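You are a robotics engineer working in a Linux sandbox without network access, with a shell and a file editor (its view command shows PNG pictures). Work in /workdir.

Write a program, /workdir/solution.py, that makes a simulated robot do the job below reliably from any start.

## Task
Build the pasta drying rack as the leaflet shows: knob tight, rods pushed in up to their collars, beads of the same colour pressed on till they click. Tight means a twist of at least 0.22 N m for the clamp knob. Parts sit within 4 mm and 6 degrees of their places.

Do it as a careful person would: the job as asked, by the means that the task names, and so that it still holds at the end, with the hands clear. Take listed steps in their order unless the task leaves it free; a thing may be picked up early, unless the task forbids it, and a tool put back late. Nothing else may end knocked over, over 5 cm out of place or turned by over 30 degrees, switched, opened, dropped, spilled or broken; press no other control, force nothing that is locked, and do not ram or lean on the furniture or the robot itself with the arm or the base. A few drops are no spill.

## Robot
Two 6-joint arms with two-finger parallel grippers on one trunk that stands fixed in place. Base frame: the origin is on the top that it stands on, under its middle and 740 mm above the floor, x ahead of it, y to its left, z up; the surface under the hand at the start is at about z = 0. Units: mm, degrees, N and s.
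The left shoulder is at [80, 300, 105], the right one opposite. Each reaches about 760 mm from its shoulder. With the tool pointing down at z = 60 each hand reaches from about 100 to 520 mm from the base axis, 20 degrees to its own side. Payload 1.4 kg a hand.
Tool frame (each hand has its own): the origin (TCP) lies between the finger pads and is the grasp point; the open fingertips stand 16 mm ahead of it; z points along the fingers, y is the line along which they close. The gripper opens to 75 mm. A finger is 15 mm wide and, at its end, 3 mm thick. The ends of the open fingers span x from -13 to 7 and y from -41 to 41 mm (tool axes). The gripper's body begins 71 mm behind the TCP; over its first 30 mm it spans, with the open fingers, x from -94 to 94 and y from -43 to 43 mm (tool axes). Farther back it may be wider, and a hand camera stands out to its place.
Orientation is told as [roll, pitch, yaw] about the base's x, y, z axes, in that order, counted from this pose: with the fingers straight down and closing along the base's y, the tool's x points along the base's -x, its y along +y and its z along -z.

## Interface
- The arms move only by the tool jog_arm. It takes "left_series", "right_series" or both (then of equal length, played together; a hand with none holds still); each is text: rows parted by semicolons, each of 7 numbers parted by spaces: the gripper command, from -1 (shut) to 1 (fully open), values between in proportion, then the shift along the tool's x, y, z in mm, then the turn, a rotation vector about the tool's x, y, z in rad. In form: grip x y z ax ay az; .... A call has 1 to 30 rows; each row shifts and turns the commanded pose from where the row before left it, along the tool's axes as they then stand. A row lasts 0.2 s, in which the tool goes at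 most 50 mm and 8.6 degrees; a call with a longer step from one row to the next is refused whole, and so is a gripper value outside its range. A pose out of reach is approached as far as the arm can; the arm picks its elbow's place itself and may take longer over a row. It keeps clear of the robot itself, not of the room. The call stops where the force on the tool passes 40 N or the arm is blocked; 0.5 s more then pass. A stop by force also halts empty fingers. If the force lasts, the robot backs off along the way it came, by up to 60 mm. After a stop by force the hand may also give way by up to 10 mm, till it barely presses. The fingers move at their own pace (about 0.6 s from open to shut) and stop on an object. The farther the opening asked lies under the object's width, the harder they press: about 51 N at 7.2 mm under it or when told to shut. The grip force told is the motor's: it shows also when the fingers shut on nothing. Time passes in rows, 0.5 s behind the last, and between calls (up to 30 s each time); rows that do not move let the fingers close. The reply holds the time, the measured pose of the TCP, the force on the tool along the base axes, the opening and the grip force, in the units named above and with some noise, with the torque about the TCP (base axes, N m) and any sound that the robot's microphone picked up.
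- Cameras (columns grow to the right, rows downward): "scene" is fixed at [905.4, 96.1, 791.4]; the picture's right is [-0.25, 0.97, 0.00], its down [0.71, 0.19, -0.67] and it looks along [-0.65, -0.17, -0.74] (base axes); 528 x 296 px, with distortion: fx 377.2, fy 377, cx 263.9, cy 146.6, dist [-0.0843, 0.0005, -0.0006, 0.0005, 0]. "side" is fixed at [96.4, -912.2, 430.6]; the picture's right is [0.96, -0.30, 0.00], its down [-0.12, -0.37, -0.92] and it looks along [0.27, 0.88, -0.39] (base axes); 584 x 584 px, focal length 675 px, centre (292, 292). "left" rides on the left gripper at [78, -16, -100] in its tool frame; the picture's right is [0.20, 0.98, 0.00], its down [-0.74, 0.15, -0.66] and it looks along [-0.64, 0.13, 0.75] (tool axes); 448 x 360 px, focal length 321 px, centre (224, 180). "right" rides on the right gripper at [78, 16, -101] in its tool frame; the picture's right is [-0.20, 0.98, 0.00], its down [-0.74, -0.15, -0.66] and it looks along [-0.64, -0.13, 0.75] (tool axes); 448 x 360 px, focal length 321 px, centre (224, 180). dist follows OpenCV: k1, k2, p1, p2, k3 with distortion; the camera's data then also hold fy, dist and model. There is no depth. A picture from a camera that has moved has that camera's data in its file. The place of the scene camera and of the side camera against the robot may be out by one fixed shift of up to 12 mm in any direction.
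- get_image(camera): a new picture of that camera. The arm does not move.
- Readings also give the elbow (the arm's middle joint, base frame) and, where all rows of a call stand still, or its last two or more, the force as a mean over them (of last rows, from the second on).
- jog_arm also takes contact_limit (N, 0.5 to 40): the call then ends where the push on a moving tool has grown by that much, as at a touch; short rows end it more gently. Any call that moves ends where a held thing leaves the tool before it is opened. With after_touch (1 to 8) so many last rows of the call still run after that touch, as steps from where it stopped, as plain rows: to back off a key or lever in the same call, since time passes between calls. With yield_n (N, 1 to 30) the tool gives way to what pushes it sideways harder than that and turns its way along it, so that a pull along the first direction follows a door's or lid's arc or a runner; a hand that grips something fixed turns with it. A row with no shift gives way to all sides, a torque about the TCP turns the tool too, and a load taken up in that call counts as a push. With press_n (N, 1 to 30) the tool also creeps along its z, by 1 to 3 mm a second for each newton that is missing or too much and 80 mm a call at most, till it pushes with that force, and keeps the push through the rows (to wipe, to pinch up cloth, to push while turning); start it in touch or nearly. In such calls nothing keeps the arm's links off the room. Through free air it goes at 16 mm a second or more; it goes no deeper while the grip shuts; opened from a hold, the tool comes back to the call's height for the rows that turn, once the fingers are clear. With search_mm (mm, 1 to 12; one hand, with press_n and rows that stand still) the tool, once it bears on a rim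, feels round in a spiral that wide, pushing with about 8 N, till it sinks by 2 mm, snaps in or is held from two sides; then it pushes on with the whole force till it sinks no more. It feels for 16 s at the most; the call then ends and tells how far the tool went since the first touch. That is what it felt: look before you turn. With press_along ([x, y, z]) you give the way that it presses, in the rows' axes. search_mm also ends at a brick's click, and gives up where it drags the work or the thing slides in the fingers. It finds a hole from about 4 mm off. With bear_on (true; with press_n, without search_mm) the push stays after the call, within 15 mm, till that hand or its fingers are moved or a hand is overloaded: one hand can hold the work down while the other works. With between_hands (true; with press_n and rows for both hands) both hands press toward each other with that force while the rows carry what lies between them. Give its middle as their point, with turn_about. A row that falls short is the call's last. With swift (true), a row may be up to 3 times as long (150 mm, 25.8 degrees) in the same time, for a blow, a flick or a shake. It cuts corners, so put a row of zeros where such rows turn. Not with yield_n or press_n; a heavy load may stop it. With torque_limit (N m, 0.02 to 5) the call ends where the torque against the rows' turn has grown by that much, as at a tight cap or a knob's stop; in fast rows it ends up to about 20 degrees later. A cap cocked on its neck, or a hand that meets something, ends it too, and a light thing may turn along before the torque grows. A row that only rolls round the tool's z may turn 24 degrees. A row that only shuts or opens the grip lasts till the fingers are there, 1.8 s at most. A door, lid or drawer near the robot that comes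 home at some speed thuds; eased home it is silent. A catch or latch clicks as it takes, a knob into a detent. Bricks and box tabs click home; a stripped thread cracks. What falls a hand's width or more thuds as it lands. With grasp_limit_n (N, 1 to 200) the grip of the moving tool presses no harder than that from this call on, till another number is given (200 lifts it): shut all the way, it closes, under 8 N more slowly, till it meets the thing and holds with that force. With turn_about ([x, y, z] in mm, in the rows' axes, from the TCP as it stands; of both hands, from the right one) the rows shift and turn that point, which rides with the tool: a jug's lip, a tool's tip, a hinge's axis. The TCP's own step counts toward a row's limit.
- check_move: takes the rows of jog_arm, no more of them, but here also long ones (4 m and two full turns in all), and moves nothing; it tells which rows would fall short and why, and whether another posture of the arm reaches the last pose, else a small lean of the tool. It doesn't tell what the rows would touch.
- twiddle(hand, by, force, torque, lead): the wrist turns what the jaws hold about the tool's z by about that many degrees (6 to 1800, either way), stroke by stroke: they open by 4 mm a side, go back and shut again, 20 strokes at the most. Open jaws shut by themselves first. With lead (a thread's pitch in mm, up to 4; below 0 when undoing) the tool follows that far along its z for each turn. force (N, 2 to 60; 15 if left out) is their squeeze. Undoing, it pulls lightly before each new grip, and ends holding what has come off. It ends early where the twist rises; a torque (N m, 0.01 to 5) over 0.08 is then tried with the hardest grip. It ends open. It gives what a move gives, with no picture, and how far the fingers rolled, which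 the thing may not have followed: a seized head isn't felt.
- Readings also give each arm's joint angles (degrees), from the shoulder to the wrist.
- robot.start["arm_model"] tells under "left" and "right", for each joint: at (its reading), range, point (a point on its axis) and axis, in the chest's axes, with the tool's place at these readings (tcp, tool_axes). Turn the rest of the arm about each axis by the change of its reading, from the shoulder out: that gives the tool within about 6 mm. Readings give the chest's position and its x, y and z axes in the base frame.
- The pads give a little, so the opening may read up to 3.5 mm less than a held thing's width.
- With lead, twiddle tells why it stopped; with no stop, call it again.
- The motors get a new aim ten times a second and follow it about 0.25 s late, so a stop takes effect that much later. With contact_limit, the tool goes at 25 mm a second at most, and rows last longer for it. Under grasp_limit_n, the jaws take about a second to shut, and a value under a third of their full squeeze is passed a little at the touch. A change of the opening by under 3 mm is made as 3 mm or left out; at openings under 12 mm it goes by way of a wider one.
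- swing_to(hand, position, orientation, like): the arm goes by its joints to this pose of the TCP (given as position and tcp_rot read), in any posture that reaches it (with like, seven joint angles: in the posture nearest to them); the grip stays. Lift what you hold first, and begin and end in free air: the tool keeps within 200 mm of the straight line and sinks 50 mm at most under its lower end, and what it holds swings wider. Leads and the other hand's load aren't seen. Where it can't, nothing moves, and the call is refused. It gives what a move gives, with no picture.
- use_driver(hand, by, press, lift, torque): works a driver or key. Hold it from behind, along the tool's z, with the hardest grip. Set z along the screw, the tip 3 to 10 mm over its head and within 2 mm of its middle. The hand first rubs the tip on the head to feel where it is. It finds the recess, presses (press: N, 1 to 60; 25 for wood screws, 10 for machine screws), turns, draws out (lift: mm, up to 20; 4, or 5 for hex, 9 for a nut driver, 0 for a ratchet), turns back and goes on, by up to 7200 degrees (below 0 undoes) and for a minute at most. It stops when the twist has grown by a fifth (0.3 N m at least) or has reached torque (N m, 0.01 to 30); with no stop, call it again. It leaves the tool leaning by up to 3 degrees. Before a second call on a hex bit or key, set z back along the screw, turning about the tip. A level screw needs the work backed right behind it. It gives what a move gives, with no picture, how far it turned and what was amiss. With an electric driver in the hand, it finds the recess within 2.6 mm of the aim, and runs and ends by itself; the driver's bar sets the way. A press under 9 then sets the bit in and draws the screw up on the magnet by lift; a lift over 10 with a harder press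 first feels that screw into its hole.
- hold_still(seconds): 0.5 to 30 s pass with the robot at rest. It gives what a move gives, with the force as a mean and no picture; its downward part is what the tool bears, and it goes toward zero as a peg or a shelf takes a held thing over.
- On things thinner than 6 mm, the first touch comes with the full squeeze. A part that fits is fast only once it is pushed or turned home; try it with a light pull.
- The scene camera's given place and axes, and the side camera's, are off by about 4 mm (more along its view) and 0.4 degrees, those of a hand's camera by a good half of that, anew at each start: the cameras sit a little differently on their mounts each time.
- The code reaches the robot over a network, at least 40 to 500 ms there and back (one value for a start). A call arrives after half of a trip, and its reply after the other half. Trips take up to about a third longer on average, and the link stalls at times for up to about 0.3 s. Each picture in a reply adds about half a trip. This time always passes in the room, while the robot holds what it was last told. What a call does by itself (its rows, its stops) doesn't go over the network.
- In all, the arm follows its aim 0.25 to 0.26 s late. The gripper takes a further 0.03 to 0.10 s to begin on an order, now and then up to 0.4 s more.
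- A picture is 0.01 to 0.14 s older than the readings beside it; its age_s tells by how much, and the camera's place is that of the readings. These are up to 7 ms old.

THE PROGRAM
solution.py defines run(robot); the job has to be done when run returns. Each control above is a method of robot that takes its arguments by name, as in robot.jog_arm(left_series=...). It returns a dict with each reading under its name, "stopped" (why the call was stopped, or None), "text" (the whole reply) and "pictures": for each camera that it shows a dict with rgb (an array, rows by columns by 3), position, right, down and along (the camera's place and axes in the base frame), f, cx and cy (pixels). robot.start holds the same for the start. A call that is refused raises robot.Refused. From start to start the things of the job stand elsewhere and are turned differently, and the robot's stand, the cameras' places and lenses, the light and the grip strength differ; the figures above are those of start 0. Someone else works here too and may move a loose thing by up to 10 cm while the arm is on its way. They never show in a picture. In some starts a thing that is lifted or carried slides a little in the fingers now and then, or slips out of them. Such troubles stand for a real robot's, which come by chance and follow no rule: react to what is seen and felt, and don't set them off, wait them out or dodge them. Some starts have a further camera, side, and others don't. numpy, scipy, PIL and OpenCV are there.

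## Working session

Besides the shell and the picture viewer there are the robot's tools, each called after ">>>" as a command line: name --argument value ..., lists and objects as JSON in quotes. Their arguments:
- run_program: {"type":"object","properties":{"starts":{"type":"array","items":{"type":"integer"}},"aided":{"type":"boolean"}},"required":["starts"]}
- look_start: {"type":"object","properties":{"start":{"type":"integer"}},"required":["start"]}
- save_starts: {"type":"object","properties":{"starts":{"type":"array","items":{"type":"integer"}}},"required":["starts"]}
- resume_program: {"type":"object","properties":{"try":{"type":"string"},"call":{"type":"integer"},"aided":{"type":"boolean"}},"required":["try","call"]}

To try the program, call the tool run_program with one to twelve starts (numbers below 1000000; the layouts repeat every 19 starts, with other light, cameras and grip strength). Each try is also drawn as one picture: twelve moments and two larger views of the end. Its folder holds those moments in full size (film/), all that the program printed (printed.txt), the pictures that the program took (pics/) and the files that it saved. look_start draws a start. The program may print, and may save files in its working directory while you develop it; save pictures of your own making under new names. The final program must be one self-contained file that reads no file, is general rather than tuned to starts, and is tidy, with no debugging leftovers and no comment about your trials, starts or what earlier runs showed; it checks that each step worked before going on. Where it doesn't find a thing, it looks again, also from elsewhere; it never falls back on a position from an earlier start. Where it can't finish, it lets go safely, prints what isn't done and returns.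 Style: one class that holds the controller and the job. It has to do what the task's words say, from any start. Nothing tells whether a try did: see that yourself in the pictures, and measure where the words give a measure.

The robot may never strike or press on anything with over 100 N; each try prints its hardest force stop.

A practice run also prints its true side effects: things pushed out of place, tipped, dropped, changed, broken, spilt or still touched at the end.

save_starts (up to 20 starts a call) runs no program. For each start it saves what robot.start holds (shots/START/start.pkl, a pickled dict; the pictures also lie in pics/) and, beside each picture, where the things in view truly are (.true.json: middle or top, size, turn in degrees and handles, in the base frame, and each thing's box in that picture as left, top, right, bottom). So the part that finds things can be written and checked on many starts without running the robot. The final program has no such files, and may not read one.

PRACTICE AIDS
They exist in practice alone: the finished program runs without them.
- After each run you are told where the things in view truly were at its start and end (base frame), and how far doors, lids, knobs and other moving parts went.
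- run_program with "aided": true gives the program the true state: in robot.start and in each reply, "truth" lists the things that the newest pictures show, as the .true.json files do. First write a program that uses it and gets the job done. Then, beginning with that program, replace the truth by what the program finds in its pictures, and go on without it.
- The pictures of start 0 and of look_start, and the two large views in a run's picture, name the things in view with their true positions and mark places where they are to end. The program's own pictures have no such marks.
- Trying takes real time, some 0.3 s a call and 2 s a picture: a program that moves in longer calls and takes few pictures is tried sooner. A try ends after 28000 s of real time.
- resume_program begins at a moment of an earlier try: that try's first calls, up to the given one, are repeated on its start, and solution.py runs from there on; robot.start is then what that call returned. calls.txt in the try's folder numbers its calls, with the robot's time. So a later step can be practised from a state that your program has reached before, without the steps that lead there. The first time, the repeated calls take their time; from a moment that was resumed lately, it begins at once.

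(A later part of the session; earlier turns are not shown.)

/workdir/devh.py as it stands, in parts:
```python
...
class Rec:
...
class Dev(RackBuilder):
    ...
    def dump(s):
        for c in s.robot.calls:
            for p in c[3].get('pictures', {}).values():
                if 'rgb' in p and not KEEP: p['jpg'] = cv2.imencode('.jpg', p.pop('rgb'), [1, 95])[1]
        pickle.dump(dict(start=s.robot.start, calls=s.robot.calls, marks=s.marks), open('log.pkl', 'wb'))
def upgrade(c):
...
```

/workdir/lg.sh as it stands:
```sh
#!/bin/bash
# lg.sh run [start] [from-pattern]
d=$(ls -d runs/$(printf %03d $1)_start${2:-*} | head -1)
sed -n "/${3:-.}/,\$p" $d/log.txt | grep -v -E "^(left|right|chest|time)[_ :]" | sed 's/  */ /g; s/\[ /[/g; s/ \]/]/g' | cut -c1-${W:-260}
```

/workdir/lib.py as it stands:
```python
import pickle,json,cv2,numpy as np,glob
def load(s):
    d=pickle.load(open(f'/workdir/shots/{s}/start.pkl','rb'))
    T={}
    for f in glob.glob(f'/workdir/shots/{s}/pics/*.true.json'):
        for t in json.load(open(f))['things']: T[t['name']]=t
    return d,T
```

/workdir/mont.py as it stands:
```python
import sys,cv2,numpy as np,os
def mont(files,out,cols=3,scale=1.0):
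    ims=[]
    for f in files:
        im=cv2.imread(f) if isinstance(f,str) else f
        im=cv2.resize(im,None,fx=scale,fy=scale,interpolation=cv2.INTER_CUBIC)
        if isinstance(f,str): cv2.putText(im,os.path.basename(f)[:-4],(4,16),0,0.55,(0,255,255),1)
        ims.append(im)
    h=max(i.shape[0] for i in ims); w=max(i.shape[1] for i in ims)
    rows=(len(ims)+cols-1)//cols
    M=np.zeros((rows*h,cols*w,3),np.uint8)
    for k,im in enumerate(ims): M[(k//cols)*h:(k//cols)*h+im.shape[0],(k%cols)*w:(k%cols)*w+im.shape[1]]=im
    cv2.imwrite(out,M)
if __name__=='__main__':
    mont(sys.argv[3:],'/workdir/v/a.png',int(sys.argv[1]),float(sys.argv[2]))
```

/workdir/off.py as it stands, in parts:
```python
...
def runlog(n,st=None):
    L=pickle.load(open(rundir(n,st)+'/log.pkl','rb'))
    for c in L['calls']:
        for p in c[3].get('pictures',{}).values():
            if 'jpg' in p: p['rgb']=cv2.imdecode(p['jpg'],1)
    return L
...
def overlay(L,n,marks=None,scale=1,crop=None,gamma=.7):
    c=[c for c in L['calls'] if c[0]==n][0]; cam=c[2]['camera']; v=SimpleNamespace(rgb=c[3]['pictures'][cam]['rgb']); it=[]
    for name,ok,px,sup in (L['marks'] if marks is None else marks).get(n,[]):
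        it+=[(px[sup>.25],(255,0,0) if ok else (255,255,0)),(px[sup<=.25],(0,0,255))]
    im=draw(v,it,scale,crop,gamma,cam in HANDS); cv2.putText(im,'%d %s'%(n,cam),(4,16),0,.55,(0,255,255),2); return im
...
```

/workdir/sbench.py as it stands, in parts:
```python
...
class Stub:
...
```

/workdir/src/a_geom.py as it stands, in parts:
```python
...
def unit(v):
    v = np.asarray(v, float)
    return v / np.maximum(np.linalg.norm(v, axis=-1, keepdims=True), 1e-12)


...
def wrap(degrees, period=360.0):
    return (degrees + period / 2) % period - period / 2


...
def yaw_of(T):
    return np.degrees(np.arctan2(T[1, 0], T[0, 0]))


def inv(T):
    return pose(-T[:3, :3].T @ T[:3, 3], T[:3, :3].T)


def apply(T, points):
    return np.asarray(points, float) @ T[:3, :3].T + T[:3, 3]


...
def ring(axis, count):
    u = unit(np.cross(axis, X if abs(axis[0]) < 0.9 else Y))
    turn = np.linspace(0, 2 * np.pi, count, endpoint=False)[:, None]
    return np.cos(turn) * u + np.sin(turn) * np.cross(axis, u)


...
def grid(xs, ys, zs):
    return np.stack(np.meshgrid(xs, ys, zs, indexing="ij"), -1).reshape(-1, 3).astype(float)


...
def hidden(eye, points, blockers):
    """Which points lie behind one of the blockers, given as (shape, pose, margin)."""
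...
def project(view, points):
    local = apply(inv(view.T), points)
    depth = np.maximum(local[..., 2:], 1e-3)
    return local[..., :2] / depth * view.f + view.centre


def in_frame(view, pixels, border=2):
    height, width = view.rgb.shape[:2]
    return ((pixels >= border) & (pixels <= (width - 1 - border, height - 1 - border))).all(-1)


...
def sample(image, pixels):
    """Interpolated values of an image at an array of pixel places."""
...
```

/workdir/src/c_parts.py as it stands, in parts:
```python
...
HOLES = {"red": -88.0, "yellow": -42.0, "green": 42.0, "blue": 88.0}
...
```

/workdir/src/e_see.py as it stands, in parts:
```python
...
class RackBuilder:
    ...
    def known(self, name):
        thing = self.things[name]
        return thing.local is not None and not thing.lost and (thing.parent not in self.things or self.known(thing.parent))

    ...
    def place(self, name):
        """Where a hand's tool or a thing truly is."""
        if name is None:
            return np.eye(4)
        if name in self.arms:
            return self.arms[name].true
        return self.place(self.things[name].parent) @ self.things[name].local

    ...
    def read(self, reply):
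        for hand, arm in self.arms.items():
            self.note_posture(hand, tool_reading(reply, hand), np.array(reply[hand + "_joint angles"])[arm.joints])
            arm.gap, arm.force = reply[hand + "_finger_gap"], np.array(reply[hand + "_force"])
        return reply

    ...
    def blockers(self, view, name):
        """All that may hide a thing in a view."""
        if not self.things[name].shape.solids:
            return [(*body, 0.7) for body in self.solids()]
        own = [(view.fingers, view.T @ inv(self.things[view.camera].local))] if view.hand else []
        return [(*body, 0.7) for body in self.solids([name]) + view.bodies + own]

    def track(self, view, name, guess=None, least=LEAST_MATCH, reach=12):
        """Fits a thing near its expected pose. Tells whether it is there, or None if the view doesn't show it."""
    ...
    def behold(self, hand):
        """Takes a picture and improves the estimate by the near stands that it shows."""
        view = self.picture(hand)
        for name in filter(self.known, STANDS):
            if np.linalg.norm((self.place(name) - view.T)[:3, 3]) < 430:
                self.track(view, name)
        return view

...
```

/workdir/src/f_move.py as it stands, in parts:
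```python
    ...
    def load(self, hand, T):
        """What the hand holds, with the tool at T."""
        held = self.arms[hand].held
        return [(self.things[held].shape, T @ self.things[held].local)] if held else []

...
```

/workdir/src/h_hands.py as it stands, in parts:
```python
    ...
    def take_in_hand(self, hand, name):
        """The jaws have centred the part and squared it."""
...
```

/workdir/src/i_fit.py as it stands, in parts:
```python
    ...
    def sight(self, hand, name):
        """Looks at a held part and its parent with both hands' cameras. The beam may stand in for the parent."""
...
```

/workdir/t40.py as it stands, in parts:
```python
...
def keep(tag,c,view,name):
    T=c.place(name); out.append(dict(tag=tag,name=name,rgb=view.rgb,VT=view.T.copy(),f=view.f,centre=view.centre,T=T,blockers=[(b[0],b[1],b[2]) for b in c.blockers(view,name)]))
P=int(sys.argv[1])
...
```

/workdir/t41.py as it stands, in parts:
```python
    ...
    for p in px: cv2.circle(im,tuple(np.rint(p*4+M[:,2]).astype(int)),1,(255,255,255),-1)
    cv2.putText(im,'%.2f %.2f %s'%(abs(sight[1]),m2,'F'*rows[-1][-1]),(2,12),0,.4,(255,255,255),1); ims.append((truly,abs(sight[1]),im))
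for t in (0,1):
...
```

View /workdir/v/a.png

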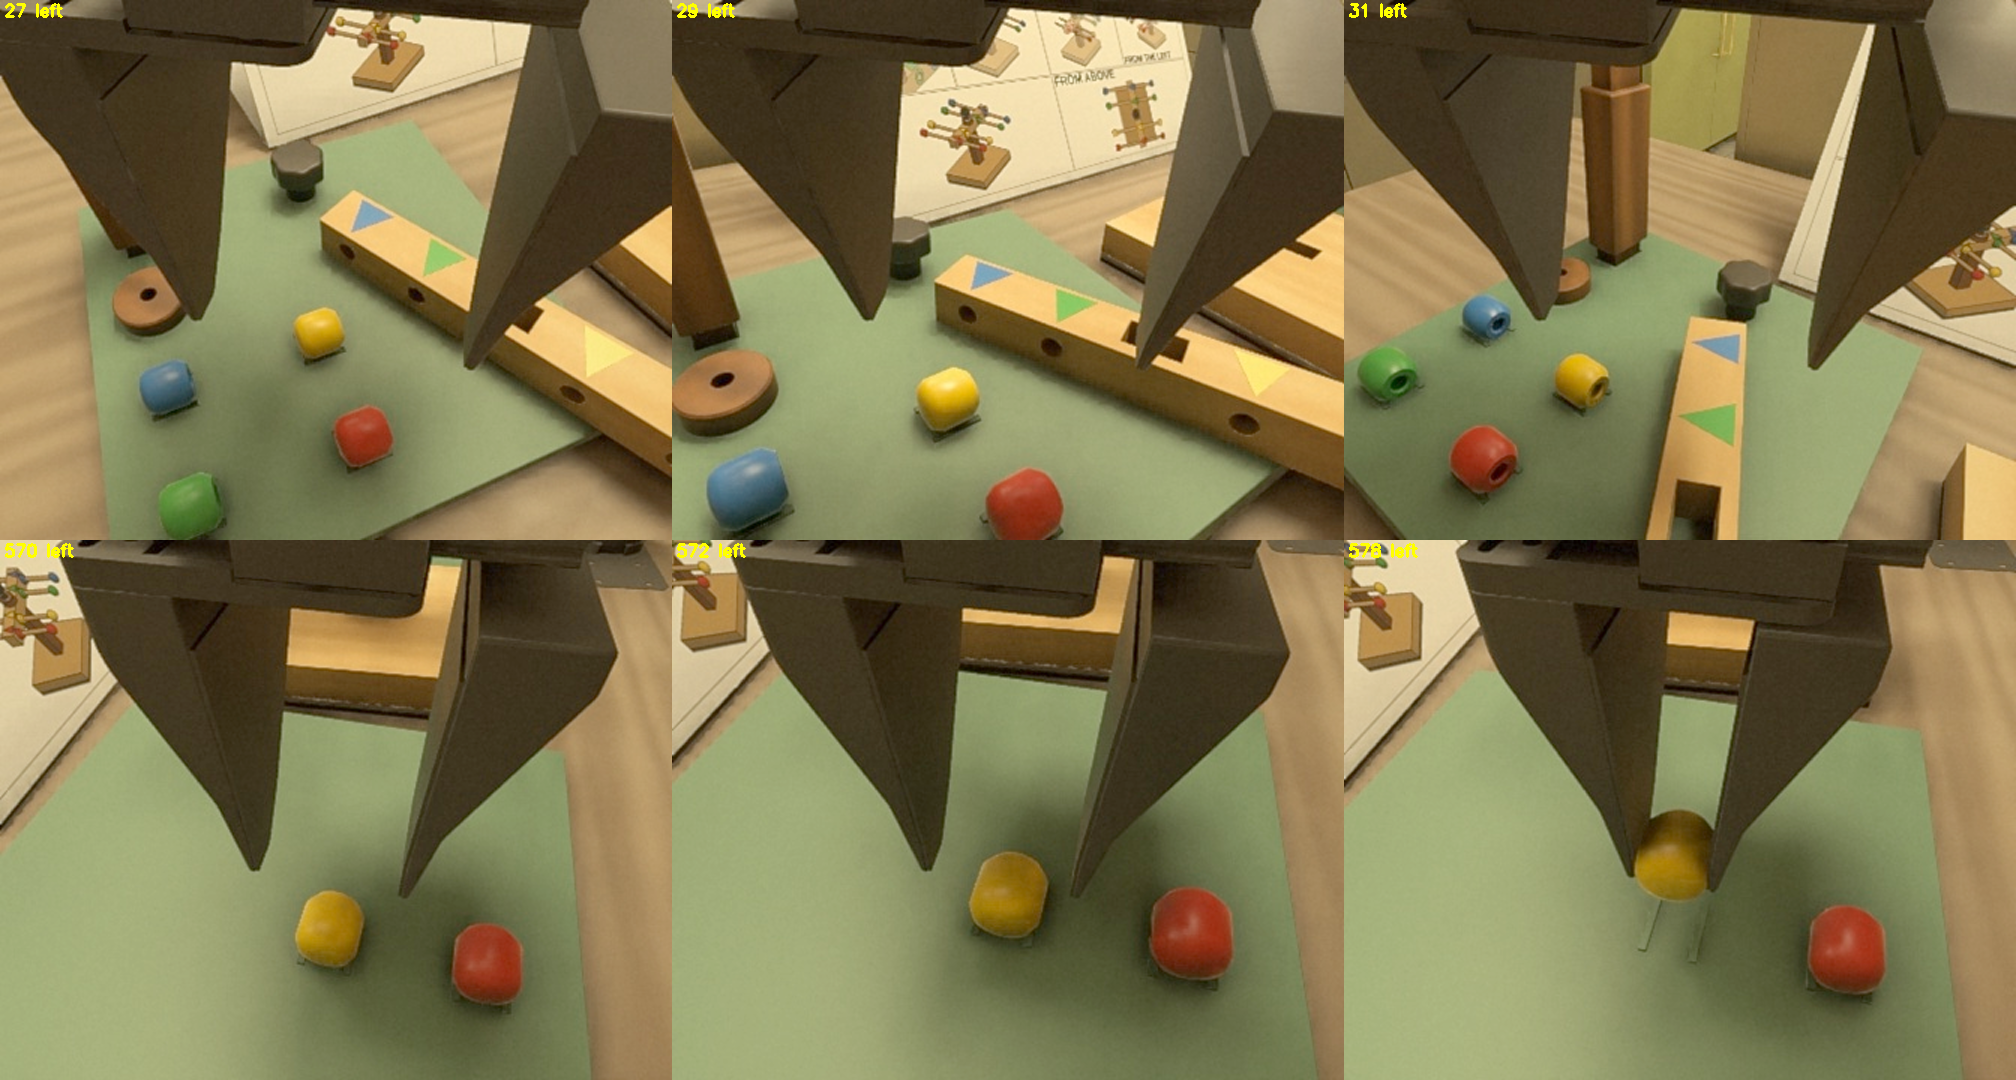

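```bash
cd /workdir && sed -i "s/'F'\*rows\[-1\]\[-1\]/'F'*int(rows[-1][-1])/" t41.py && python3 t41.py
```

```text
0 0.2 0.3 3 [0.08 0.08 0.09 0.15 0.17] [-0.12 -0.12 -0.1  -0.06 -0.05]
0 0.3 0.4 27 [0.   0.04 0.15 0.21 0.22] [-0.17 -0.14 -0.03  0.05  0.06]
0 0.4 0.5 15 [0.1  0.12 0.23 0.26 0.26] [-0.07 -0.03  0.05  0.12  0.21]
0 0.5 0.6 3 [0.14 0.14 0.15 0.27 0.3 ] [0.02 0.03 0.04 0.18 0.22]
1 0.2 0.3 10 [0.03 0.06 0.26 0.44 0.45] [-0.04 -0.03  0.18  0.38  0.39]
1 0.3 0.4 6 [0.28 0.36 0.49 0.6  0.63] [0.23 0.31 0.41 0.56 0.58]
1 0.4 0.5 30 [0.05 0.38 0.58 0.74 0.94] [-0.01  0.31  0.53  0.68  0.9 ]
1 0.5 0.6 26 [0.27 0.54 0.72 0.92 1.04] [0.22 0.46 0.68 0.85 0.98]
1 0.6 1 52 [0.48 0.93 1.24 1.54 1.73] [0.45 0.91 1.18 1.51 1.68]
```

View /workdir/v/a.png

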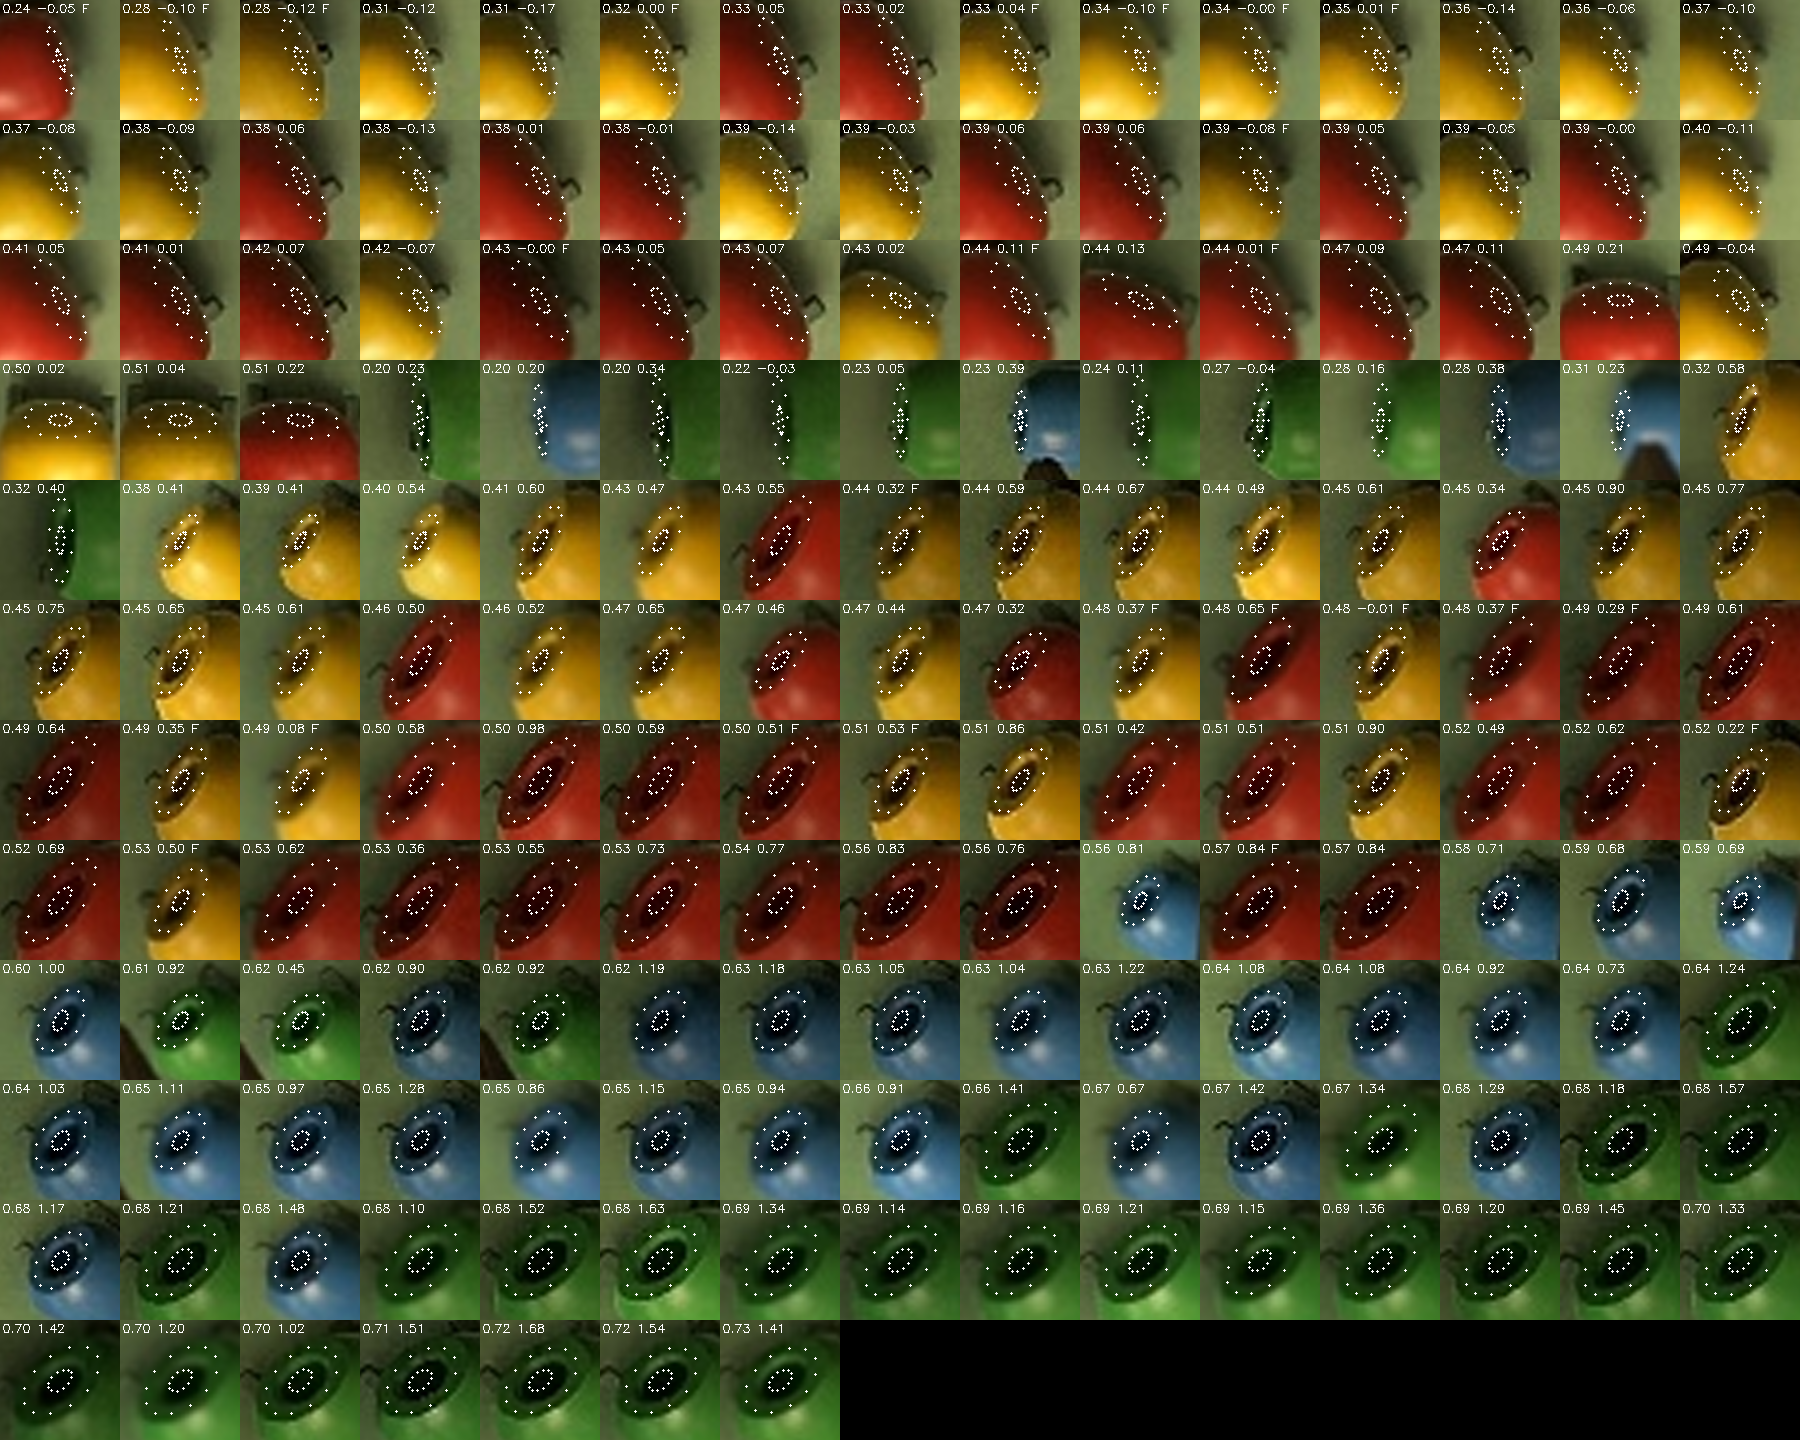

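```bash
cd /workdir && cat > t42.py <<'E'
# bead sightings in the bead steps: replay readings and pictures from the checkpoints
from sbench import *
import off
off.LOG=open('/dev/null','w')
out=[]
for d in sorted(glob.glob('runs/03[56]_*'))[int(sys.argv[1])::2]:
    L=pickle.load(open(d+'/log.pkl','rb'))
    for k in HOLES:
        f=d+'/ck_fit_bead_%s_bead.pkl'%k; name=k+' bead'
        if not os.path.exists(f): continue
        n0,dd=pickle.load(open(f,'rb')); c=Dev.__new__(Dev); c.__dict__.update(dd); upgrade(c); st=Stub(L['start']); c.robot=Rec(st); c.marks={}
        if not c.known(name): continue
        cnt=0
        for n,kk,kw,r in L['calls'][n0:n0+70]:
            if kk=='jog_arm':
                c.read(r); g=c.arms['left'].gap
                if 18<g<22 and not c.arms['left'].held:
                    if np.linalg.norm((c.place('left')-c.place(name))[:3,3])>20: break
                    c.take_in_hand('left',name)
                if c.arms['left'].held and g>25: break
            elif kw['camera']=='left':
                for p in r['pictures'].values():
                    if 'jpg' in p: p['rgb']=cv2.imdecode(p['jpg'],1)
                st.next=r; v=c.behold('left')
                if c.track(v,name) and cnt<6:
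                    cnt+=1; out.append(dict(tag=d[5:]+' %d'%n,name=name,rgb=v.rgb,VT=v.T.copy(),f=v.f,centre=v.centre,T=c.place(name),blockers=c.blockers(v,name),held=bool(c.arms['left'].held)))
    print(d,len(out),flush=True)
pickle.dump(out,open('beadsh%s.pkl'%sys.argv[1],'wb'))
E
(python3 t42.py 0 > t42a.txt 2>&1 &  python3 t42.py 1 > t42b.txt 2>&1; wait); tail -3 t42a.txt t42b.txt
cat > t41.py <<'E'
from off import *
D=sum((pickle.load(open('beads%s.pkl'%k,'rb')) for k in sys.argv[1].split(',')),[])
rows=[];ims=[]
for d in D:
    view=SimpleNamespace(T=d['VT'],f=d['f'],centre=d['centre'],rgb=d['rgb'],smooth=cv2.GaussianBlur(d['rgb'].astype(np.float32),(0,0),0.6))
    T=d['T']; sight=unit(apply(inv(T),view.T[:3,3])); end=np.sign(sight[1])
    pts=apply(T,10.6*end*Y+np.vstack([2*ring(Y,12),6.3*ring(Y,12)])); px=project(view,pts)
    if abs(sight[1])<0.2 or not in_frame(view,px).all() or hidden(view.T[:3,3],pts,d['blockers']).any(): continue
    ms=[]
    for sh in grid(0,(-1.2,-.6,0,.6,1.2),0):
        b=sample(view.smooth,project(view,pts+T[:3,:3]@sh)).max(1).reshape(2,-1)+10
        ms.append((np.log(np.percentile(b[1],30)/np.median(b[0])),np.log(np.percentile(b[1],20)/np.mean(b[0]))))
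    m,m2=np.max(ms,0)
    truly=(T[:3,1]*end)[1]<0   # the facing end points to -y: has the bore
    rows.append((truly,abs(sight[1]),m,m2,d['tag'],d['name'],abs(wrap(yaw_of(T)))>90))
    c=px.mean(0); M=np.array([[3,0,60-3*c[0]],[0,3,60-3*c[1]]]); im=cv2.warpAffine(view.rgb,M,(120,120),flags=cv2.INTER_CUBIC)[...,::-1].copy()
    for p in px: cv2.circle(im,tuple(np.rint(p*3+M[:,2]).astype(int)),1,(255,255,255),-1)
    cv2.putText(im,'%.2f %.2f %s'%(abs(sight[1]),m2,'F'*int(rows[-1][-1])),(2,12),0,.4,(255,255,255),1); ims.append((m2,abs(sight[1]),im))
for t in (0,1):
    for lo,hi in ((.2,.3),(.3,.4),(.4,.5),(.5,.6),(.6,1)):
        R=[r for r in rows if r[0]==t and lo<=r[1]<hi]
        if R: print(t,lo,hi,len(R),np.percentile([r[2] for r in R],[0,10,50,90,100]),np.percentile([r[3] for r in R],[0,10,50,90,100]))
ims.sort(key=lambda e:e[:2]); mont([e[2] for e in ims[-45:]],'v/a.png',15)
E
python3 t41.py 0,1; python3 t41.py h0,h1
```

```text
0 0.2 0.3 3 [-0.14 -0.14 -0.13 -0.12 -0.12] [-0.24 -0.23 -0.2  -0.18 -0.18]
0 0.3 0.4 27 [-0.19 -0.18 -0.12 -0.08 -0.04] [-0.27 -0.25 -0.18 -0.12 -0.1 ]
0 0.4 0.5 15 [-0.14 -0.13 -0.07 -0.03  0.05] [-0.21 -0.2  -0.14 -0.07 -0.01]
0 0.5 0.6 3 [-0.13 -0.12 -0.06  0.03  0.05] [-0.16 -0.16 -0.16 -0.07 -0.05]
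1 0.2 0.3 10 [0.12 0.13 0.22 0.32 0.42] [0.1  0.11 0.15 0.25 0.37]
1 0.3 0.4 6 [0.18 0.21 0.35 0.52 0.53] [0.14 0.19 0.28 0.46 0.51]
1 0.4 0.5 30 [0.16 0.25 0.41 0.53 0.64] [0.1  0.25 0.41 0.52 0.56]
1 0.5 0.6 26 [0.23 0.26 0.49 0.66 0.84] [0.16 0.25 0.47 0.62 0.77]
1 0.6 1 52 [0.34 0.68 0.85 1.04 1.16] [0.33 0.65 0.83 1.   1.09]
0 0.2 0.3 1 [-0.09 -0.09 -0.09 -0.09 -0.09] [-0.16 -0.16 -0.16 -0.16 -0.16]
0 0.4 0.5 7 [-0.19 -0.19 -0.13 -0.11 -0.1 ] [-0.26 -0.25 -0.21 -0.16 -0.16]
0 0.5 0.6 12 [-0.25 -0.22 -0.13  0.01  0.19] [-0.31 -0.29 -0.19 -0.01  0.06]
0 0.6 1 166 [-0.32 -0.2  -0.04  0.05  0.1 ] [-0.44 -0.29 -0.09 -0.01  0.05]
1 0.2 0.3 1 [0.03 0.03 0.03 0.03 0.03] [0.01 0.01 0.01 0.01 0.01]
1 0.4 0.5 1 [0.42 0.42 0.42 0.42 0.42] [0.43 0.43 0.43 0.43 0.43]
1 0.5 0.6 1 [-0.17 -0.17 -0.17 -0.17 -0.17] [-0.21 -0.21 -0.21 -0.21 -0.21]tail: option used in invalid context -- 3
```

```bash
cd /workdir && W=200 ./lg.sh 36 92 "STEP fit_bead_yellow" | grep -v "True m\|PIC" | awk '/RECOVER/{c++} {a[NR]=$0; if(/thud/) t=NR} END{for(i=t-26;i<=t+3;i++) print a[i]}'
```

```text
#937 t1750 r 2r d[-1.2 0.1 -0.2] at[214.7 -156.6 150.2] dq[-0. 0.4 -0.2 -3. -2. -0.2] F[-2.1 -3.8 0.1] M[0.04, -0.03, 0.1] g8.6 
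#938 t1752 l 4r d[-0.3 -0.9 -0.1] at[206.5 49. 154.] dq[0.4 1. -2.8 -6. -3.2 -0.4] F[-1.6 7.5 -1.] M[-0.01, 0.0, 0.02] g19.5 
#938 t1752 r 4r d[-1.9 1.2 0.3] at[212.8 -155.4 150.5] dq[0.3 0.5 -0.5 -5.9 -4.5 -0.7] F[0.1 -6.9 1.6] M[0.02, 0.1, 0.05] g8.6 
#939 t1753 l 5r d[-1.1 -1.7 0.2] at[205.4 47.3 154.2] dq[0.9 1.6 -3.5 -10.4 -4.8 -0.5] F[-1.6 10.6 -0.3] M[0.0, -0.02, 0.03] g19.5 
#939 t1753 r 4r d[-1.1 0.7 0.1] at[211.7 -154.7 150.7] dq[0.9 0.8 -0.8 -8.6 -7.2 -0.6] F[-1.2 -10.2 1.7] M[0.0, 0.11, -0.02] g8.6 
#940 t1755 l 6r d[-0.3 -1.2 0.9] at[205.1 46. 155.1] dq[1.2 1.2 -3.3 -14.6 -6. -0.5] F[-3.1 13.1 -0.6] M[0.0, -0.03, 0.05] g19.5 
#940 t1755 r 4r d[-0.7 1.1 0.3] at[211. -153.6 150.9] dq[1.3 0.8 -1.2 -10.7 -9.1 -0.2] F[-2. -13.2 1.5] M[0.01, 0.07, 0.01] g8.6 
#941 t1757 l 6r d[0.2 -0.5 0.1] at[205.3 45.5 155.1] dq[1.7 1.4 -3.8 -17.8 -7.4 -0.5] F[-2.2 16.5 0.1] M[-0.05, -0.04, 0.07] g19.5 
#941 t1757 r 6r d[-0.9 0.3 0.4] at[210. -153.3 151.3] dq[1.3 0.9 -1.4 -12.8 -11.4 -0.7] F[-0.2 -16. 1.7] M[-0.06, 0.12, 0.0] g8.6 
#942 t1759 l 7r d[-0.4 -1.4 -0.] at[204.9 44.2 155.1] dq[2.1 1.4 -4.3 -21.3 -8.5 -0.6] F[-2.1 19.5 -1.] M[-0.01, 0.01, 0.07] g19.5 
#942 t1759 r 6r d[-0.4 0.4 0.5] at[209.7 -152.9 151.8] dq[1.8 0.9 -1.3 -15. -13.7 -0.9] F[-1. -17.3 2.3] M[-0.1, 0.16, -0.1] g8.6 
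#943 t1761 l 7r d[0.1 -0.9 -0.] at[205. 43.3 155.1] dq[2.5 1.5 -4.7 -24.7 -10.3 -0.8] F[-1.4 21.1 -0.1] M[0.05, 0.08, 0.09] g19.5 
#943 t1761 r 6r d[-0.6 0.6 0.3] at[209.1 -152.3 152.1] dq[2.2 0.8 -1.2 -17.3 -15.7 -0.6] F[-1.2 -21. 2.2] M[0.0, 0.18, 0.01] g8.6 
#944 t1764 l 8r d[-2.3 13.6 -3.2] at[202.7 56.9 151.9] dq[0. 0. 0. 0. 0. 0.] F[0.2 1.3 0.8] M[-0.02, 0.02, 0.0] g19.5 stops so far: 1 | stopped in row 8 (left hand): the arm was blocked; the commanded
#944 t1764 r 6r d[0.6 -8.4 -4.1] at[209.6 -160.7 148.] dq[0. 0. 0. 0. 0. 0.] F[-0.1 -1. -3.4] M[-0.19, -0.01, -0.04] g8.6 stops so far: 1 | stopped in row 8 (left hand): the arm was blocked; the comma
#945 t1765 l 3r d[4.1 -9.2 1.9] at[206.9 47.7 153.8] dq[0.2 -0.1 -0.9 1.7 1.3 -0.3] F[-3. 5.1 -5.4] M[-0.03, 0.04, -0.05] g19.5 stops so far: 1
#945 t1765 r 3r d[3.4 2.9 0.8] at[213.1 -157.8 148.8] dq[-0.2 -0.1 0.1 -1.7 0.6 -0.5] F[0. -1.8 0.4] M[-0.07, 0.11, -0.22] g8.6 stops so far: 1
!!! FAIL the yellow bead did not click
=== RECOVER
 TRUTH post [256 -72 99] y-92 t0 e[-1 1 -1] | beam [256 -72 151] y-91 t0 e[0 1 0] | disc [256 -72 170] y-147 t0 e[0 1 0] | red rod [168 -71 151] y-167 t88 e[0 1 1] | yellow rod [214 -77 151] y-162 t87
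#946 t1766 l 1r d[0.3 -2.4 0.1] at[207.2 45.3 153.9] dq[0.3 0.3 -0.8 0.3 0.5 -0.4] F[-2.6 4.9 -3.5] M[0.01, -0.01, 0.01] g19.5 stops so far: 1
#946 t1766 r 1r d[-0.7 -0.3 0.] at[212.4 -158.1 148.8] dq[0.1 0.2 0.2 -1. 0.2 -0.4] F[-1.1 -6.6 -2.8] M[0.25, 0.08, -0.03] g8.6 stops so far: 1
#947 t1767 l 5r d[0.7 1.4 -0.8] at[207.9 46.7 153.2] dq[0.1 -0.2 -0.6 2.4 1.2 -0.8] F[1.1 -2.3 1.8] M[0.06, 0.0, 0.03] g19.5 stops so far: 1
#948 t1769 l 6r d[0.1 0.2 -0.1] at[207.9 46.9 153.1] dq[0. -0.5 -0.2 2.1 1.6 -0.8] F[1.6 -1.2 -1.] M[0.03, 0.0, 0.0] g19.5 stops so far: 1
#949 t1771 l 6r d[-0. 0.2 -0.7] at[207.9 47.1 152.4] dq[-0.1 -0.2 -0.7 2.6 1.5 -0.9] F[0.8 -2. -0.3] M[0.08, 0.03, 0.02] g19.5 stops so far: 1
#950 t1772 l 1r d[-1.5 -1.2 0.3] at[206.4 45.8 152.6] dq[-0.1 0.4 -0.9 0.6 -0. -0.9] F[-2. 3.7 -1.5] M[0.04, -0.04, 0.04] g19.5 stops so far: 1
#951 t1773 l 1r d[3.4 -12.8 5.7] at[209.8 33. 158.3] dq[0. 0.2 -0.1 3. 2.1 -0.7] F[-0.5 0.7 -0.7] M[0.03, -0.04, 0.01] g39.5 heard: thud | stops so far: 1
#952 t1775 l 8r d[6.8 7.1 42.5] at[216.7 40.1 200.8] dq[-0. 0.7 -1.8 4.5 2.2 -1.2] F[-0.3 -0.8 -0.6] M[-0.01, -0.05, 0.03] g39.5 stops so far: 1
#953 t1776 r 1r d[0.5 0.8 0.4] at[213.2 -157.1 148.9] dq[-0.1 0. 0.3 -0.6 0.4 -0.2] F[-2.2 -1.4 0.2] M[-0.17, -0.06, -0.09] g8.6 stops so far: 1
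#954 t1777 r 1r d[0.7 5.2 1.8] at[213.8 -151.9 150.6] dq[-0.4 0.1 0.2 0.3 1.7 -0.4] F[0. -0.6 0.6] M[-0.1, 0.0, 0.0] g38.7 stops so far: 1
```

```bash
cd /workdir && for s in 76 83 84 85 90 92; do echo "--- $s"; W=170 ./lg.sh 36 $s | grep -B3 "FAIL the .* \(is not where\|slipped\)" | grep -v "^--" | grep "False\|FAIL\|slipped\|^#.*r d"; done
```

```text
--- 76
#34 t83 l 8r d[112.9 138.7 34.2] at[452.4 281.9 165.8] dq[0.1 0.7 -0.7 0.4 -0.1 0.1] F[-0.7 -0.5 0.3] M[0.01, 0.05, 0.04] g53.0 
 post False m0.41 n205 d[-0.5 -3.2 -0.4] [-1. -0.1 1.1] -> [475.3 281.2 3.9] y-0.2 t0.0
!!! FAIL the post is not where it was
#93 t235 l 9r d[114.6 -215.8 -128.3] at[362.3 114.8 74.3] dq[0. -0.2 0.5 -0.2 0.3 0.1] F[0.4 1.2 0.9] M[0.03, 0.05, -0.01] g56.5 
 beam False m0.02 n162 d[-0.2 0.8 0.1] [-0. 0. 0.] -> [394.7 114.7 29.1] y0.3 t0.0
!!! FAIL the beam is not where it was
--- 83
 knob False m0.42 n107 d[0.1 0.4 0.] [-0.3 0. 0.] -> [368.1 18.4 178.5] y-5.0 t0.0
!!! FAIL the knob is not where it was
 knob False m0.45 n92 d[0.2 0.4 -0.] [-0.2 0.1 0.] -> [368. 19. 176.] y-5.5 t0.1
!!! FAIL the knob is not where it was
 beam False m0.24 n169 d[0.1 0.2 -0.] [-0. -0. -0.3] -> [365. 22.6 151.2] y-6.5 t0.6
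!!! FAIL the beam is not where it was
--- 84
#563 t1214 l 7r d[-4.2 -2.5 -32.2] at[343.3 148.7 56.7] dq[0.3 -0.2 0.3 0.5 -0.5 0.5] F[0.3 0.3 0.6] M[0.0, -0.01, -0.04] g39.8 
 yellow bead False m0.45 n97 d[0.7 -0. 0.5] [0. -0. -2.3] -> [342.6 149.2 26.1] y176.7 t0.0
!!! FAIL the yellow bead is not where it was
#573 t1239 l 6r d[-3.1 -1.8 -29.8] at[342.9 148.6 56.6] dq[0.1 -0.4 0.4 0.3 -0.4 0.6] F[-1.6 2.3 -0.5] M[-0.02, 0.01, 0.0] g39.8 
 yellow bead False m0.41 n97 d[-0.2 0. 0.3] [0.1 0. 0.2] -> [342.3 149.3 26.1] y177.6 t0.0
!!! FAIL the yellow bead is not where it was
#640 t1375 l 6r d[-3.2 0.6 -30.8] at[287.8 149.7 57.3] dq[-0. -0.2 0.2 0.9 -0.5 0.3] F[0.6 -0.5 1.1] M[0.02, 0.0, -0.04] g39.6 
 red bead False m0.45 n97 d[0.2 -0.2 0.3] [0. -0. 0.3] -> [287.2 150.9 26.1] y-176.2 t0.0
!!! FAIL the red bead is not where it was
#650 t1400 l 6r d[-0.6 -1.4 -28.1] at[290.3 149.9 57.5] dq[0. -0.8 0.8 0.4 -0.7 0.5] F[-0.5 0.4 0.2] M[0.0, 0.03, -0.02] g39.6 
 red bead False m0.34 n97 d[0. 0.1 0.] [0. -0. -0.1] -> [287.6 151.3 26.1] y178.9 t0.0
!!! FAIL the red bead is not where it was
--- 85
#34 t83 l 8r d[113.4 133.9 34.9] at[388. 282.2 165.1] dq[0. 0.4 0.2 -0.2 0.1 -0.] F[2.8 -0.1 2.6] M[0.0, 0.1, 0.05] g53.0 
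 post False m0.23 n200 d[-1.1 0.3 -0.8] [0.2 0.1 0.] -> [415.4 282.1 3.9] y-2.0 t0.0
!!! FAIL the post is not where it was
#191 t421 l 7r d[-6. -21. 37.8] at[347.8 187.4 83.8] dq[0.9 0.2 -0.6 0.3 -0.1 0.7] F[0. 1.5 -0.3] M[-0.02, 0.0, -0.02] g54.1 
 knob False m0.19 n97 d[0.1 -1.3 -3.5] [1.4 0. -0.] -> [350. 195. 32.2] y75.0 t90.0
!!! FAIL the knob is not where it was
 knob False m0.45 n90 d[-0. 0.2 -0.3] [-0. 0. 0.] -> [253.5 -20.3 176.3] y0.8 t0.2
!!! FAIL the knob is not where it was
#597 t1141 l 6r d[3.9 116.6 -120.6] at[300.2 231.9 86.5] dq[-0.2 0.3 0.1 -0.4 -0.6 -0.8] F[2.4 -1.2 1.] M[0.01, 0.06, 0.06] g39.4 
 yellow bead False m0.10 n60 d[-0.3 0.1 -0.] [-0. 0. 0.] -> [300.8 208.9 26.] y-1.1 t0.0
!!! FAIL the yellow bead is not where it was
--- 90
#34 t89 l 9r d[108.9 133.8 30.4] at[424.3 232. 159.5] dq[-0.1 0.9 -0.7 -0.1 -0.2 -0.3] F[-3.7 1. -2.4] M[0.0, -0.03, 0.07] g53.0 
 post False m0.25 n192 d[0.6 0.3 -0.4] [-0.2 -0. -0.2] -> [459.5 229.4 3.8] y173.6 t0.0
!!! FAIL the post is not where it was
#99 t211 l 10r d[133.9 158.8 -118.2] at[447.8 180.5 78.8] dq[0.1 0.5 0.3 -0.6 0.4 0.7] F[-0.1 -0.9 0.5] M[0.0, 0.04, -0.01] g56.4 
 disc False m0.43 n93 d[1.5 2.1 0.3] [-0.1 -0.1 0.] -> [486.2 172.7 15.7] y-0.0 t0.0
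!!! FAIL the disc is not where it was
#325 t680 r 7r d[0.5 -2.4 42.7] at[361.4 -227.3 62.1] dq[-0.1 -0.4 -0.5 0.2 0.1 -0.1] F[-2.8 0. -2.] M[0.01, -0.07, 0.0] g38.6 
 blue rod False m0.29 n168 d[-4.3 1.5 -0.1] [-0.1 -0. 0.7] -> [350. -225. 8.6] y-90.0 t1.3
!!! FAIL the blue rod is not where it was
#623 t1266 l 7r d[-75.2 153.8 -115.2] at[343.7 196.4 85.1] dq[0.2 0.6 0.4 -1. -0.2 -0.3] F[1.8 -1. 1.5] M[0.04, 0.05, 0.05] g39.6 
 yellow bead False m0.08 n62 d[0. 0. -0.] [0. -0. 0.] -> [341.2 163.1 26.1] y-6.1 t0.0
!!! FAIL the yellow bead is not where it was
--- 92
#101 t243 r 6r d[-4.6 1. 20.5] at[521.7 -364.5 41.1] dq[-0. -0.7 -0.6 -0.7 -0.4 -0.] F[-0.3 -1.2 -2.2] M[-0.01, -0.03, 0.04] g29.6 
!!! FAIL the beam slipped out of the fingers
#760 t1428 l 7r d[-2.1 -3.8 40.9] at[312.2 193.5 80.9] dq[0.6 0.5 -2.2 1.7 -0.2 0.4] F[1.9 -0.9 -0.3] M[-0.01, -0.01, 0.0] g39.5 
 yellow bead False m0.36 n59 d[0.2 6.6 0.] [0. 0. -1.6] -> [315. 195. 26.] y0.0 t0.0
!!! FAIL the yellow bead is not where it was
```

```bash
cd /workdir && for s in 76 85 90; do W=190 ./lg.sh 36 $s | grep -m3 "find post"; W=250 ./lg.sh 36 $s | grep -m1 -o "post \[[^|]*"; done; for s in 83; do W=150 ./lg.sh 36 $s | grep -B6 "FAIL the .* is not where" | grep PIC; done;  W=150 ./lg.sh 36 85 | grep -B6 "FAIL the knob is not where" | grep PIC;  W=150 ./lg.sh 36 90 | grep -B3 "FAIL the disc is not where" | grep PIC; W=200 ./lg.sh 36 92 | grep -B22 -A8 "FAIL the beam slipped"
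```

```text
 find post True 7.9s [(0.84, [475, 280, 4], -4, 0), (0.84, [474, 280, 4], -4, 0), (0.84, [474, 280, 4], -4, 0), (0.84, [474, 280, 4], -4, 0)]
 find post True 46.7s [(0.75, [481, 281, 4], 0, 0), (0.75, [475, 281, 4], 0, 0), (0.75, [475, 281, 4], 0, 0), (0.75, [475, 279, 4], 0, 0)]
 find post True 10.2s [(0.8, [481, 279, 4], 0, 0), (0.8, [475, 280, 4], 180, 0), (0.8, [475, 280, 4], 180, 0), (0.8, [475, 280, 4], 0, 0)]
post [475 280 95] y-90 t0 e[0 1 -1] 
 find post True 7.4s [(0.8, [416, 282, 4], -2, 0), (0.8, [416, 282, 4], -2, 0), (0.8, [415, 282, 4], -2, 0), (0.8, [415, 282, 4], -2, 0)]
 find post True 41.6s [(0.73, [415, 282, 4], 0, 0), (0.73, [415, 282, 4], 0, 0), (0.73, [415, 282, 4], 0, 0), (0.73, [413, 280, 4], -4, 0)]
 find post True 11.6s [(0.75, [420, 280, 4], 0, 0), (0.75, [415, 280, 4], -2, 0), (0.75, [415, 280, 4], -2, 0), (0.75, [415, 280, 4], -2, 0)]
post [415 279 95] y-92 t0 e[0 3 -1] 
 find post True 7.2s [(0.81, [459, 229, 4], 174, 0), (0.81, [459, 229, 4], 174, 0), (0.81, [459, 229, 4], -6, 0), (0.81, [459, 229, 4], -6, 0)]
 find post True 35.6s [(0.77, [460, 229, 4], 0, 0), (0.77, [454, 229, 4], 0, 0), (0.76, [458, 227, 4], -7, 0), (0.76, [458, 227, 4], -7, 0)]
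 find post True 8.0s [(0.84, [460, 228, 4], -6, 0), (0.84, [460, 228, 4], -6, 0), (0.84, [459, 228, 4], -6, 0), (0.75, [464, 233, 4], 0, 0)]
post [461 227 95] y-96 t0 e[-2 2 -1] 
#209 t414 PIC left
#268 t539 PIC left
#390 t766 PIC right
#192 t421 PIC left
#335 t737 PIC left
#100 t211 PIC left
#87 t225 PIC right
 beam True m0.84 n195 d[-0.2 0.1 0.1] [0.2 0. -0.] -> [523.1 -362.6 47.6] y0.1 t0.2
#88 t227 r 6r d[2.8 -2.9 -30.8] at[526.8 -365.7 26.3] dq[-0.1 0.2 0.3 -0.7 0.2 0.] F[-0.9 0.6 0.3] M[-0.01, 0.05, 0.0] g29.4 
#89 t228 r 4r d[-1.5 0.3 -4.9] at[525.3 -365.3 21.4] dq[0. 0.8 -0.5 -0.3 0.2 0.3] F[2.3 -1.1 1.5] M[-0.02, 0.2, 0.03] g29.4 
#90 t229 r 1r d[0. -0.8 0.2] at[525.3 -366.1 21.6] dq[0.1 -0. 0.4 -0.9 0.1 0.2] F[4.8 -1.2 1.8] M[-0.01, 0.08, 0.0] g29.4 
#91 t230 r 1r d[0.5 0.2 -0.4] at[525.8 -365.9 21.2] dq[-0.1 0.2 -0.1 -0.5 0.1 0.] F[1.1 -0.6 0.4] M[0.01, 0.06, 0.01] g55.4 
#92 t232 r 7r d[-12.7 1.5 37.6] at[513.1 -364.4 58.7] dq[-0.2 -0.1 -1.1 0.5 0.1 -0.3] F[-0.3 -1.1 -0.7] M[0.01, 0.01, -0.02] g55.4 
#93 t232 PIC right
 beam True m0.88 n223 d[-0.8 -0.7 -0.5] [-0. 0.1 -0.2] -> [524.6 -365.5 13.] y-0.2 t0.0
 LAID beam [524.6 -365.5 13.] y-0.2 t0.0 cpu 41
#94 t234 r 1r d[0.1 -0.2 -0.1] at[513.6 -364.2 59.3] dq[-0.2 -0.1 -1.1 0.5 0.1 -0.3] F[0.7 0.4 -0.7] M[0.02, 0.0, -0.01] g55.4 
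#95 t236 r 7r d[-22.7 0.4 -4.8] at[490.8 -363.8 54.5] dq[-0.3 -0.3 0.1 -0.2 -0.4 0.] F[4.8 -0.7 0.2] M[0.0, 0.12, -0.07] g55.4 
#96 t236 PIC right
 beam True m0.79 n159 d[-4.1 0.7 -0.6] [-0.1 0. 0.1] -> [524. -365.5 13.] y-0.1 t0.0
#97 t238 r 6r d[15.8 -1.1 -22.] at[509.3 -365.4 34.5] dq[0. 0.6 -0.4 -0.8 -0.4 0.3] F[-1.3 -0.3 -0.3] M[0.02, 0.05, 0.04] g55.4 
#98 t238 PIC right
 beam True m0.79 n124 d[-1.1 0.9 -0.4] [-0.1 -0.1 0.2] -> [523.8 -365.2 12.9] y-0.0 t0.0
#99 t240 r 5r d[15.1 0.4 -15.5] at[525. -365.3 19.8] dq[0. 0.2 0.1 -0.8 0. 0.2] F[-0.6 1.1 2.7] M[0.08, 0.08, 0.04] g55.4 
#100 t241 r 1r d[1.3 -0.2 0.9] at[526.3 -365.5 20.7] dq[0.1 0.3 -0.1 -0.2 0.1 0.2] F[-0.7 -0.4 1.8] M[0.0, 0.15, 0.03] g29.6 
#101 t243 r 6r d[-4.6 1. 20.5] at[521.7 -364.5 41.1] dq[-0. -0.7 -0.6 -0.7 -0.4 -0.] F[-0.3 -1.2 -2.2] M[-0.01, -0.03, 0.04] g29.6 
#102 t243 PIC right
 beam True m0.76 n54 d[-0.4 0.5 -1.1] [-0.4 0.1 0.2] -> [518.6 -364.1 32.4] y-0.2 t1.7
!!! FAIL the beam slipped out of the fingers
=== RECOVER
 TRUTH base [258 -76 15] y-91 t0 e[1 2 1] | post [258 -76 99] y-91 t0 e[1 2 -1] | beam [525 -364 13] y-92 t0 e[0 -1 114]
#104 t247 l 1r d[-0.2 1.7 0.] at[250.2 339.8 202.7] dq[0.4 -0.2 -0.5 0.8 -0.1 0.3] F[0.3 0.2 0.4] M[-0.02, -0.01, 0.0] g53.6 
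#104 t247 r 1r d[0.3 -0. 0.1] at[526.4 -365.4 136.4] dq[-0.1 0. 0.2 -0.6 0. 0.1] F[-1.5 0.7 -1.1] M[0.02, 0.01, -0.02] g0.0 
#105 t250 r 10r d[-128.3 31.5 23.9] at[398.1 -333.8 160.3] dq[0.3 0.4 -0.3 0. 0.4 0.6] F[-5.1 0.6 -3.7] M[0.04, -0.03, 0.0] g0.0 
#106 t250 PIC right
 beam True m0.80 n280 d[-0.7 3.9 0.6] [0. -0. 3.9] -> [524.7 -361.6 13.] y-2.1 t0.0
 find beam True 27.6s [(0.7, [525, -359, 18], 0, 0), (0.7, [519, -359, 18], 0, 0), (0.7, [519, -365, 18], -6, 0), (0.7, [519, -365, 18], -6, 0)]
```

```bash
cd /workdir && cat > mv.py <<'E'
# mv.py cols scale run:start:n ...
from off import *
C={};ims=[]
for a in sys.argv[3:]:
    r,s,n=a.split(':')
    if (r,s) not in C: C={(r,s):runlog(r,s)}
    ims.append(overlay(C[r,s],int(n),{} if os.environ.get('RAW') else None,float(sys.argv[2])))
mont(ims,'v/a.png',int(sys.argv[1]))
E
python3 mv.py 3 1.5 36:76:35 36:85:35 36:90:35 36:90:100 36:83:209 36:83:268 36:83:390 36:85:335 36:85:192
```

```text
(no output)
```

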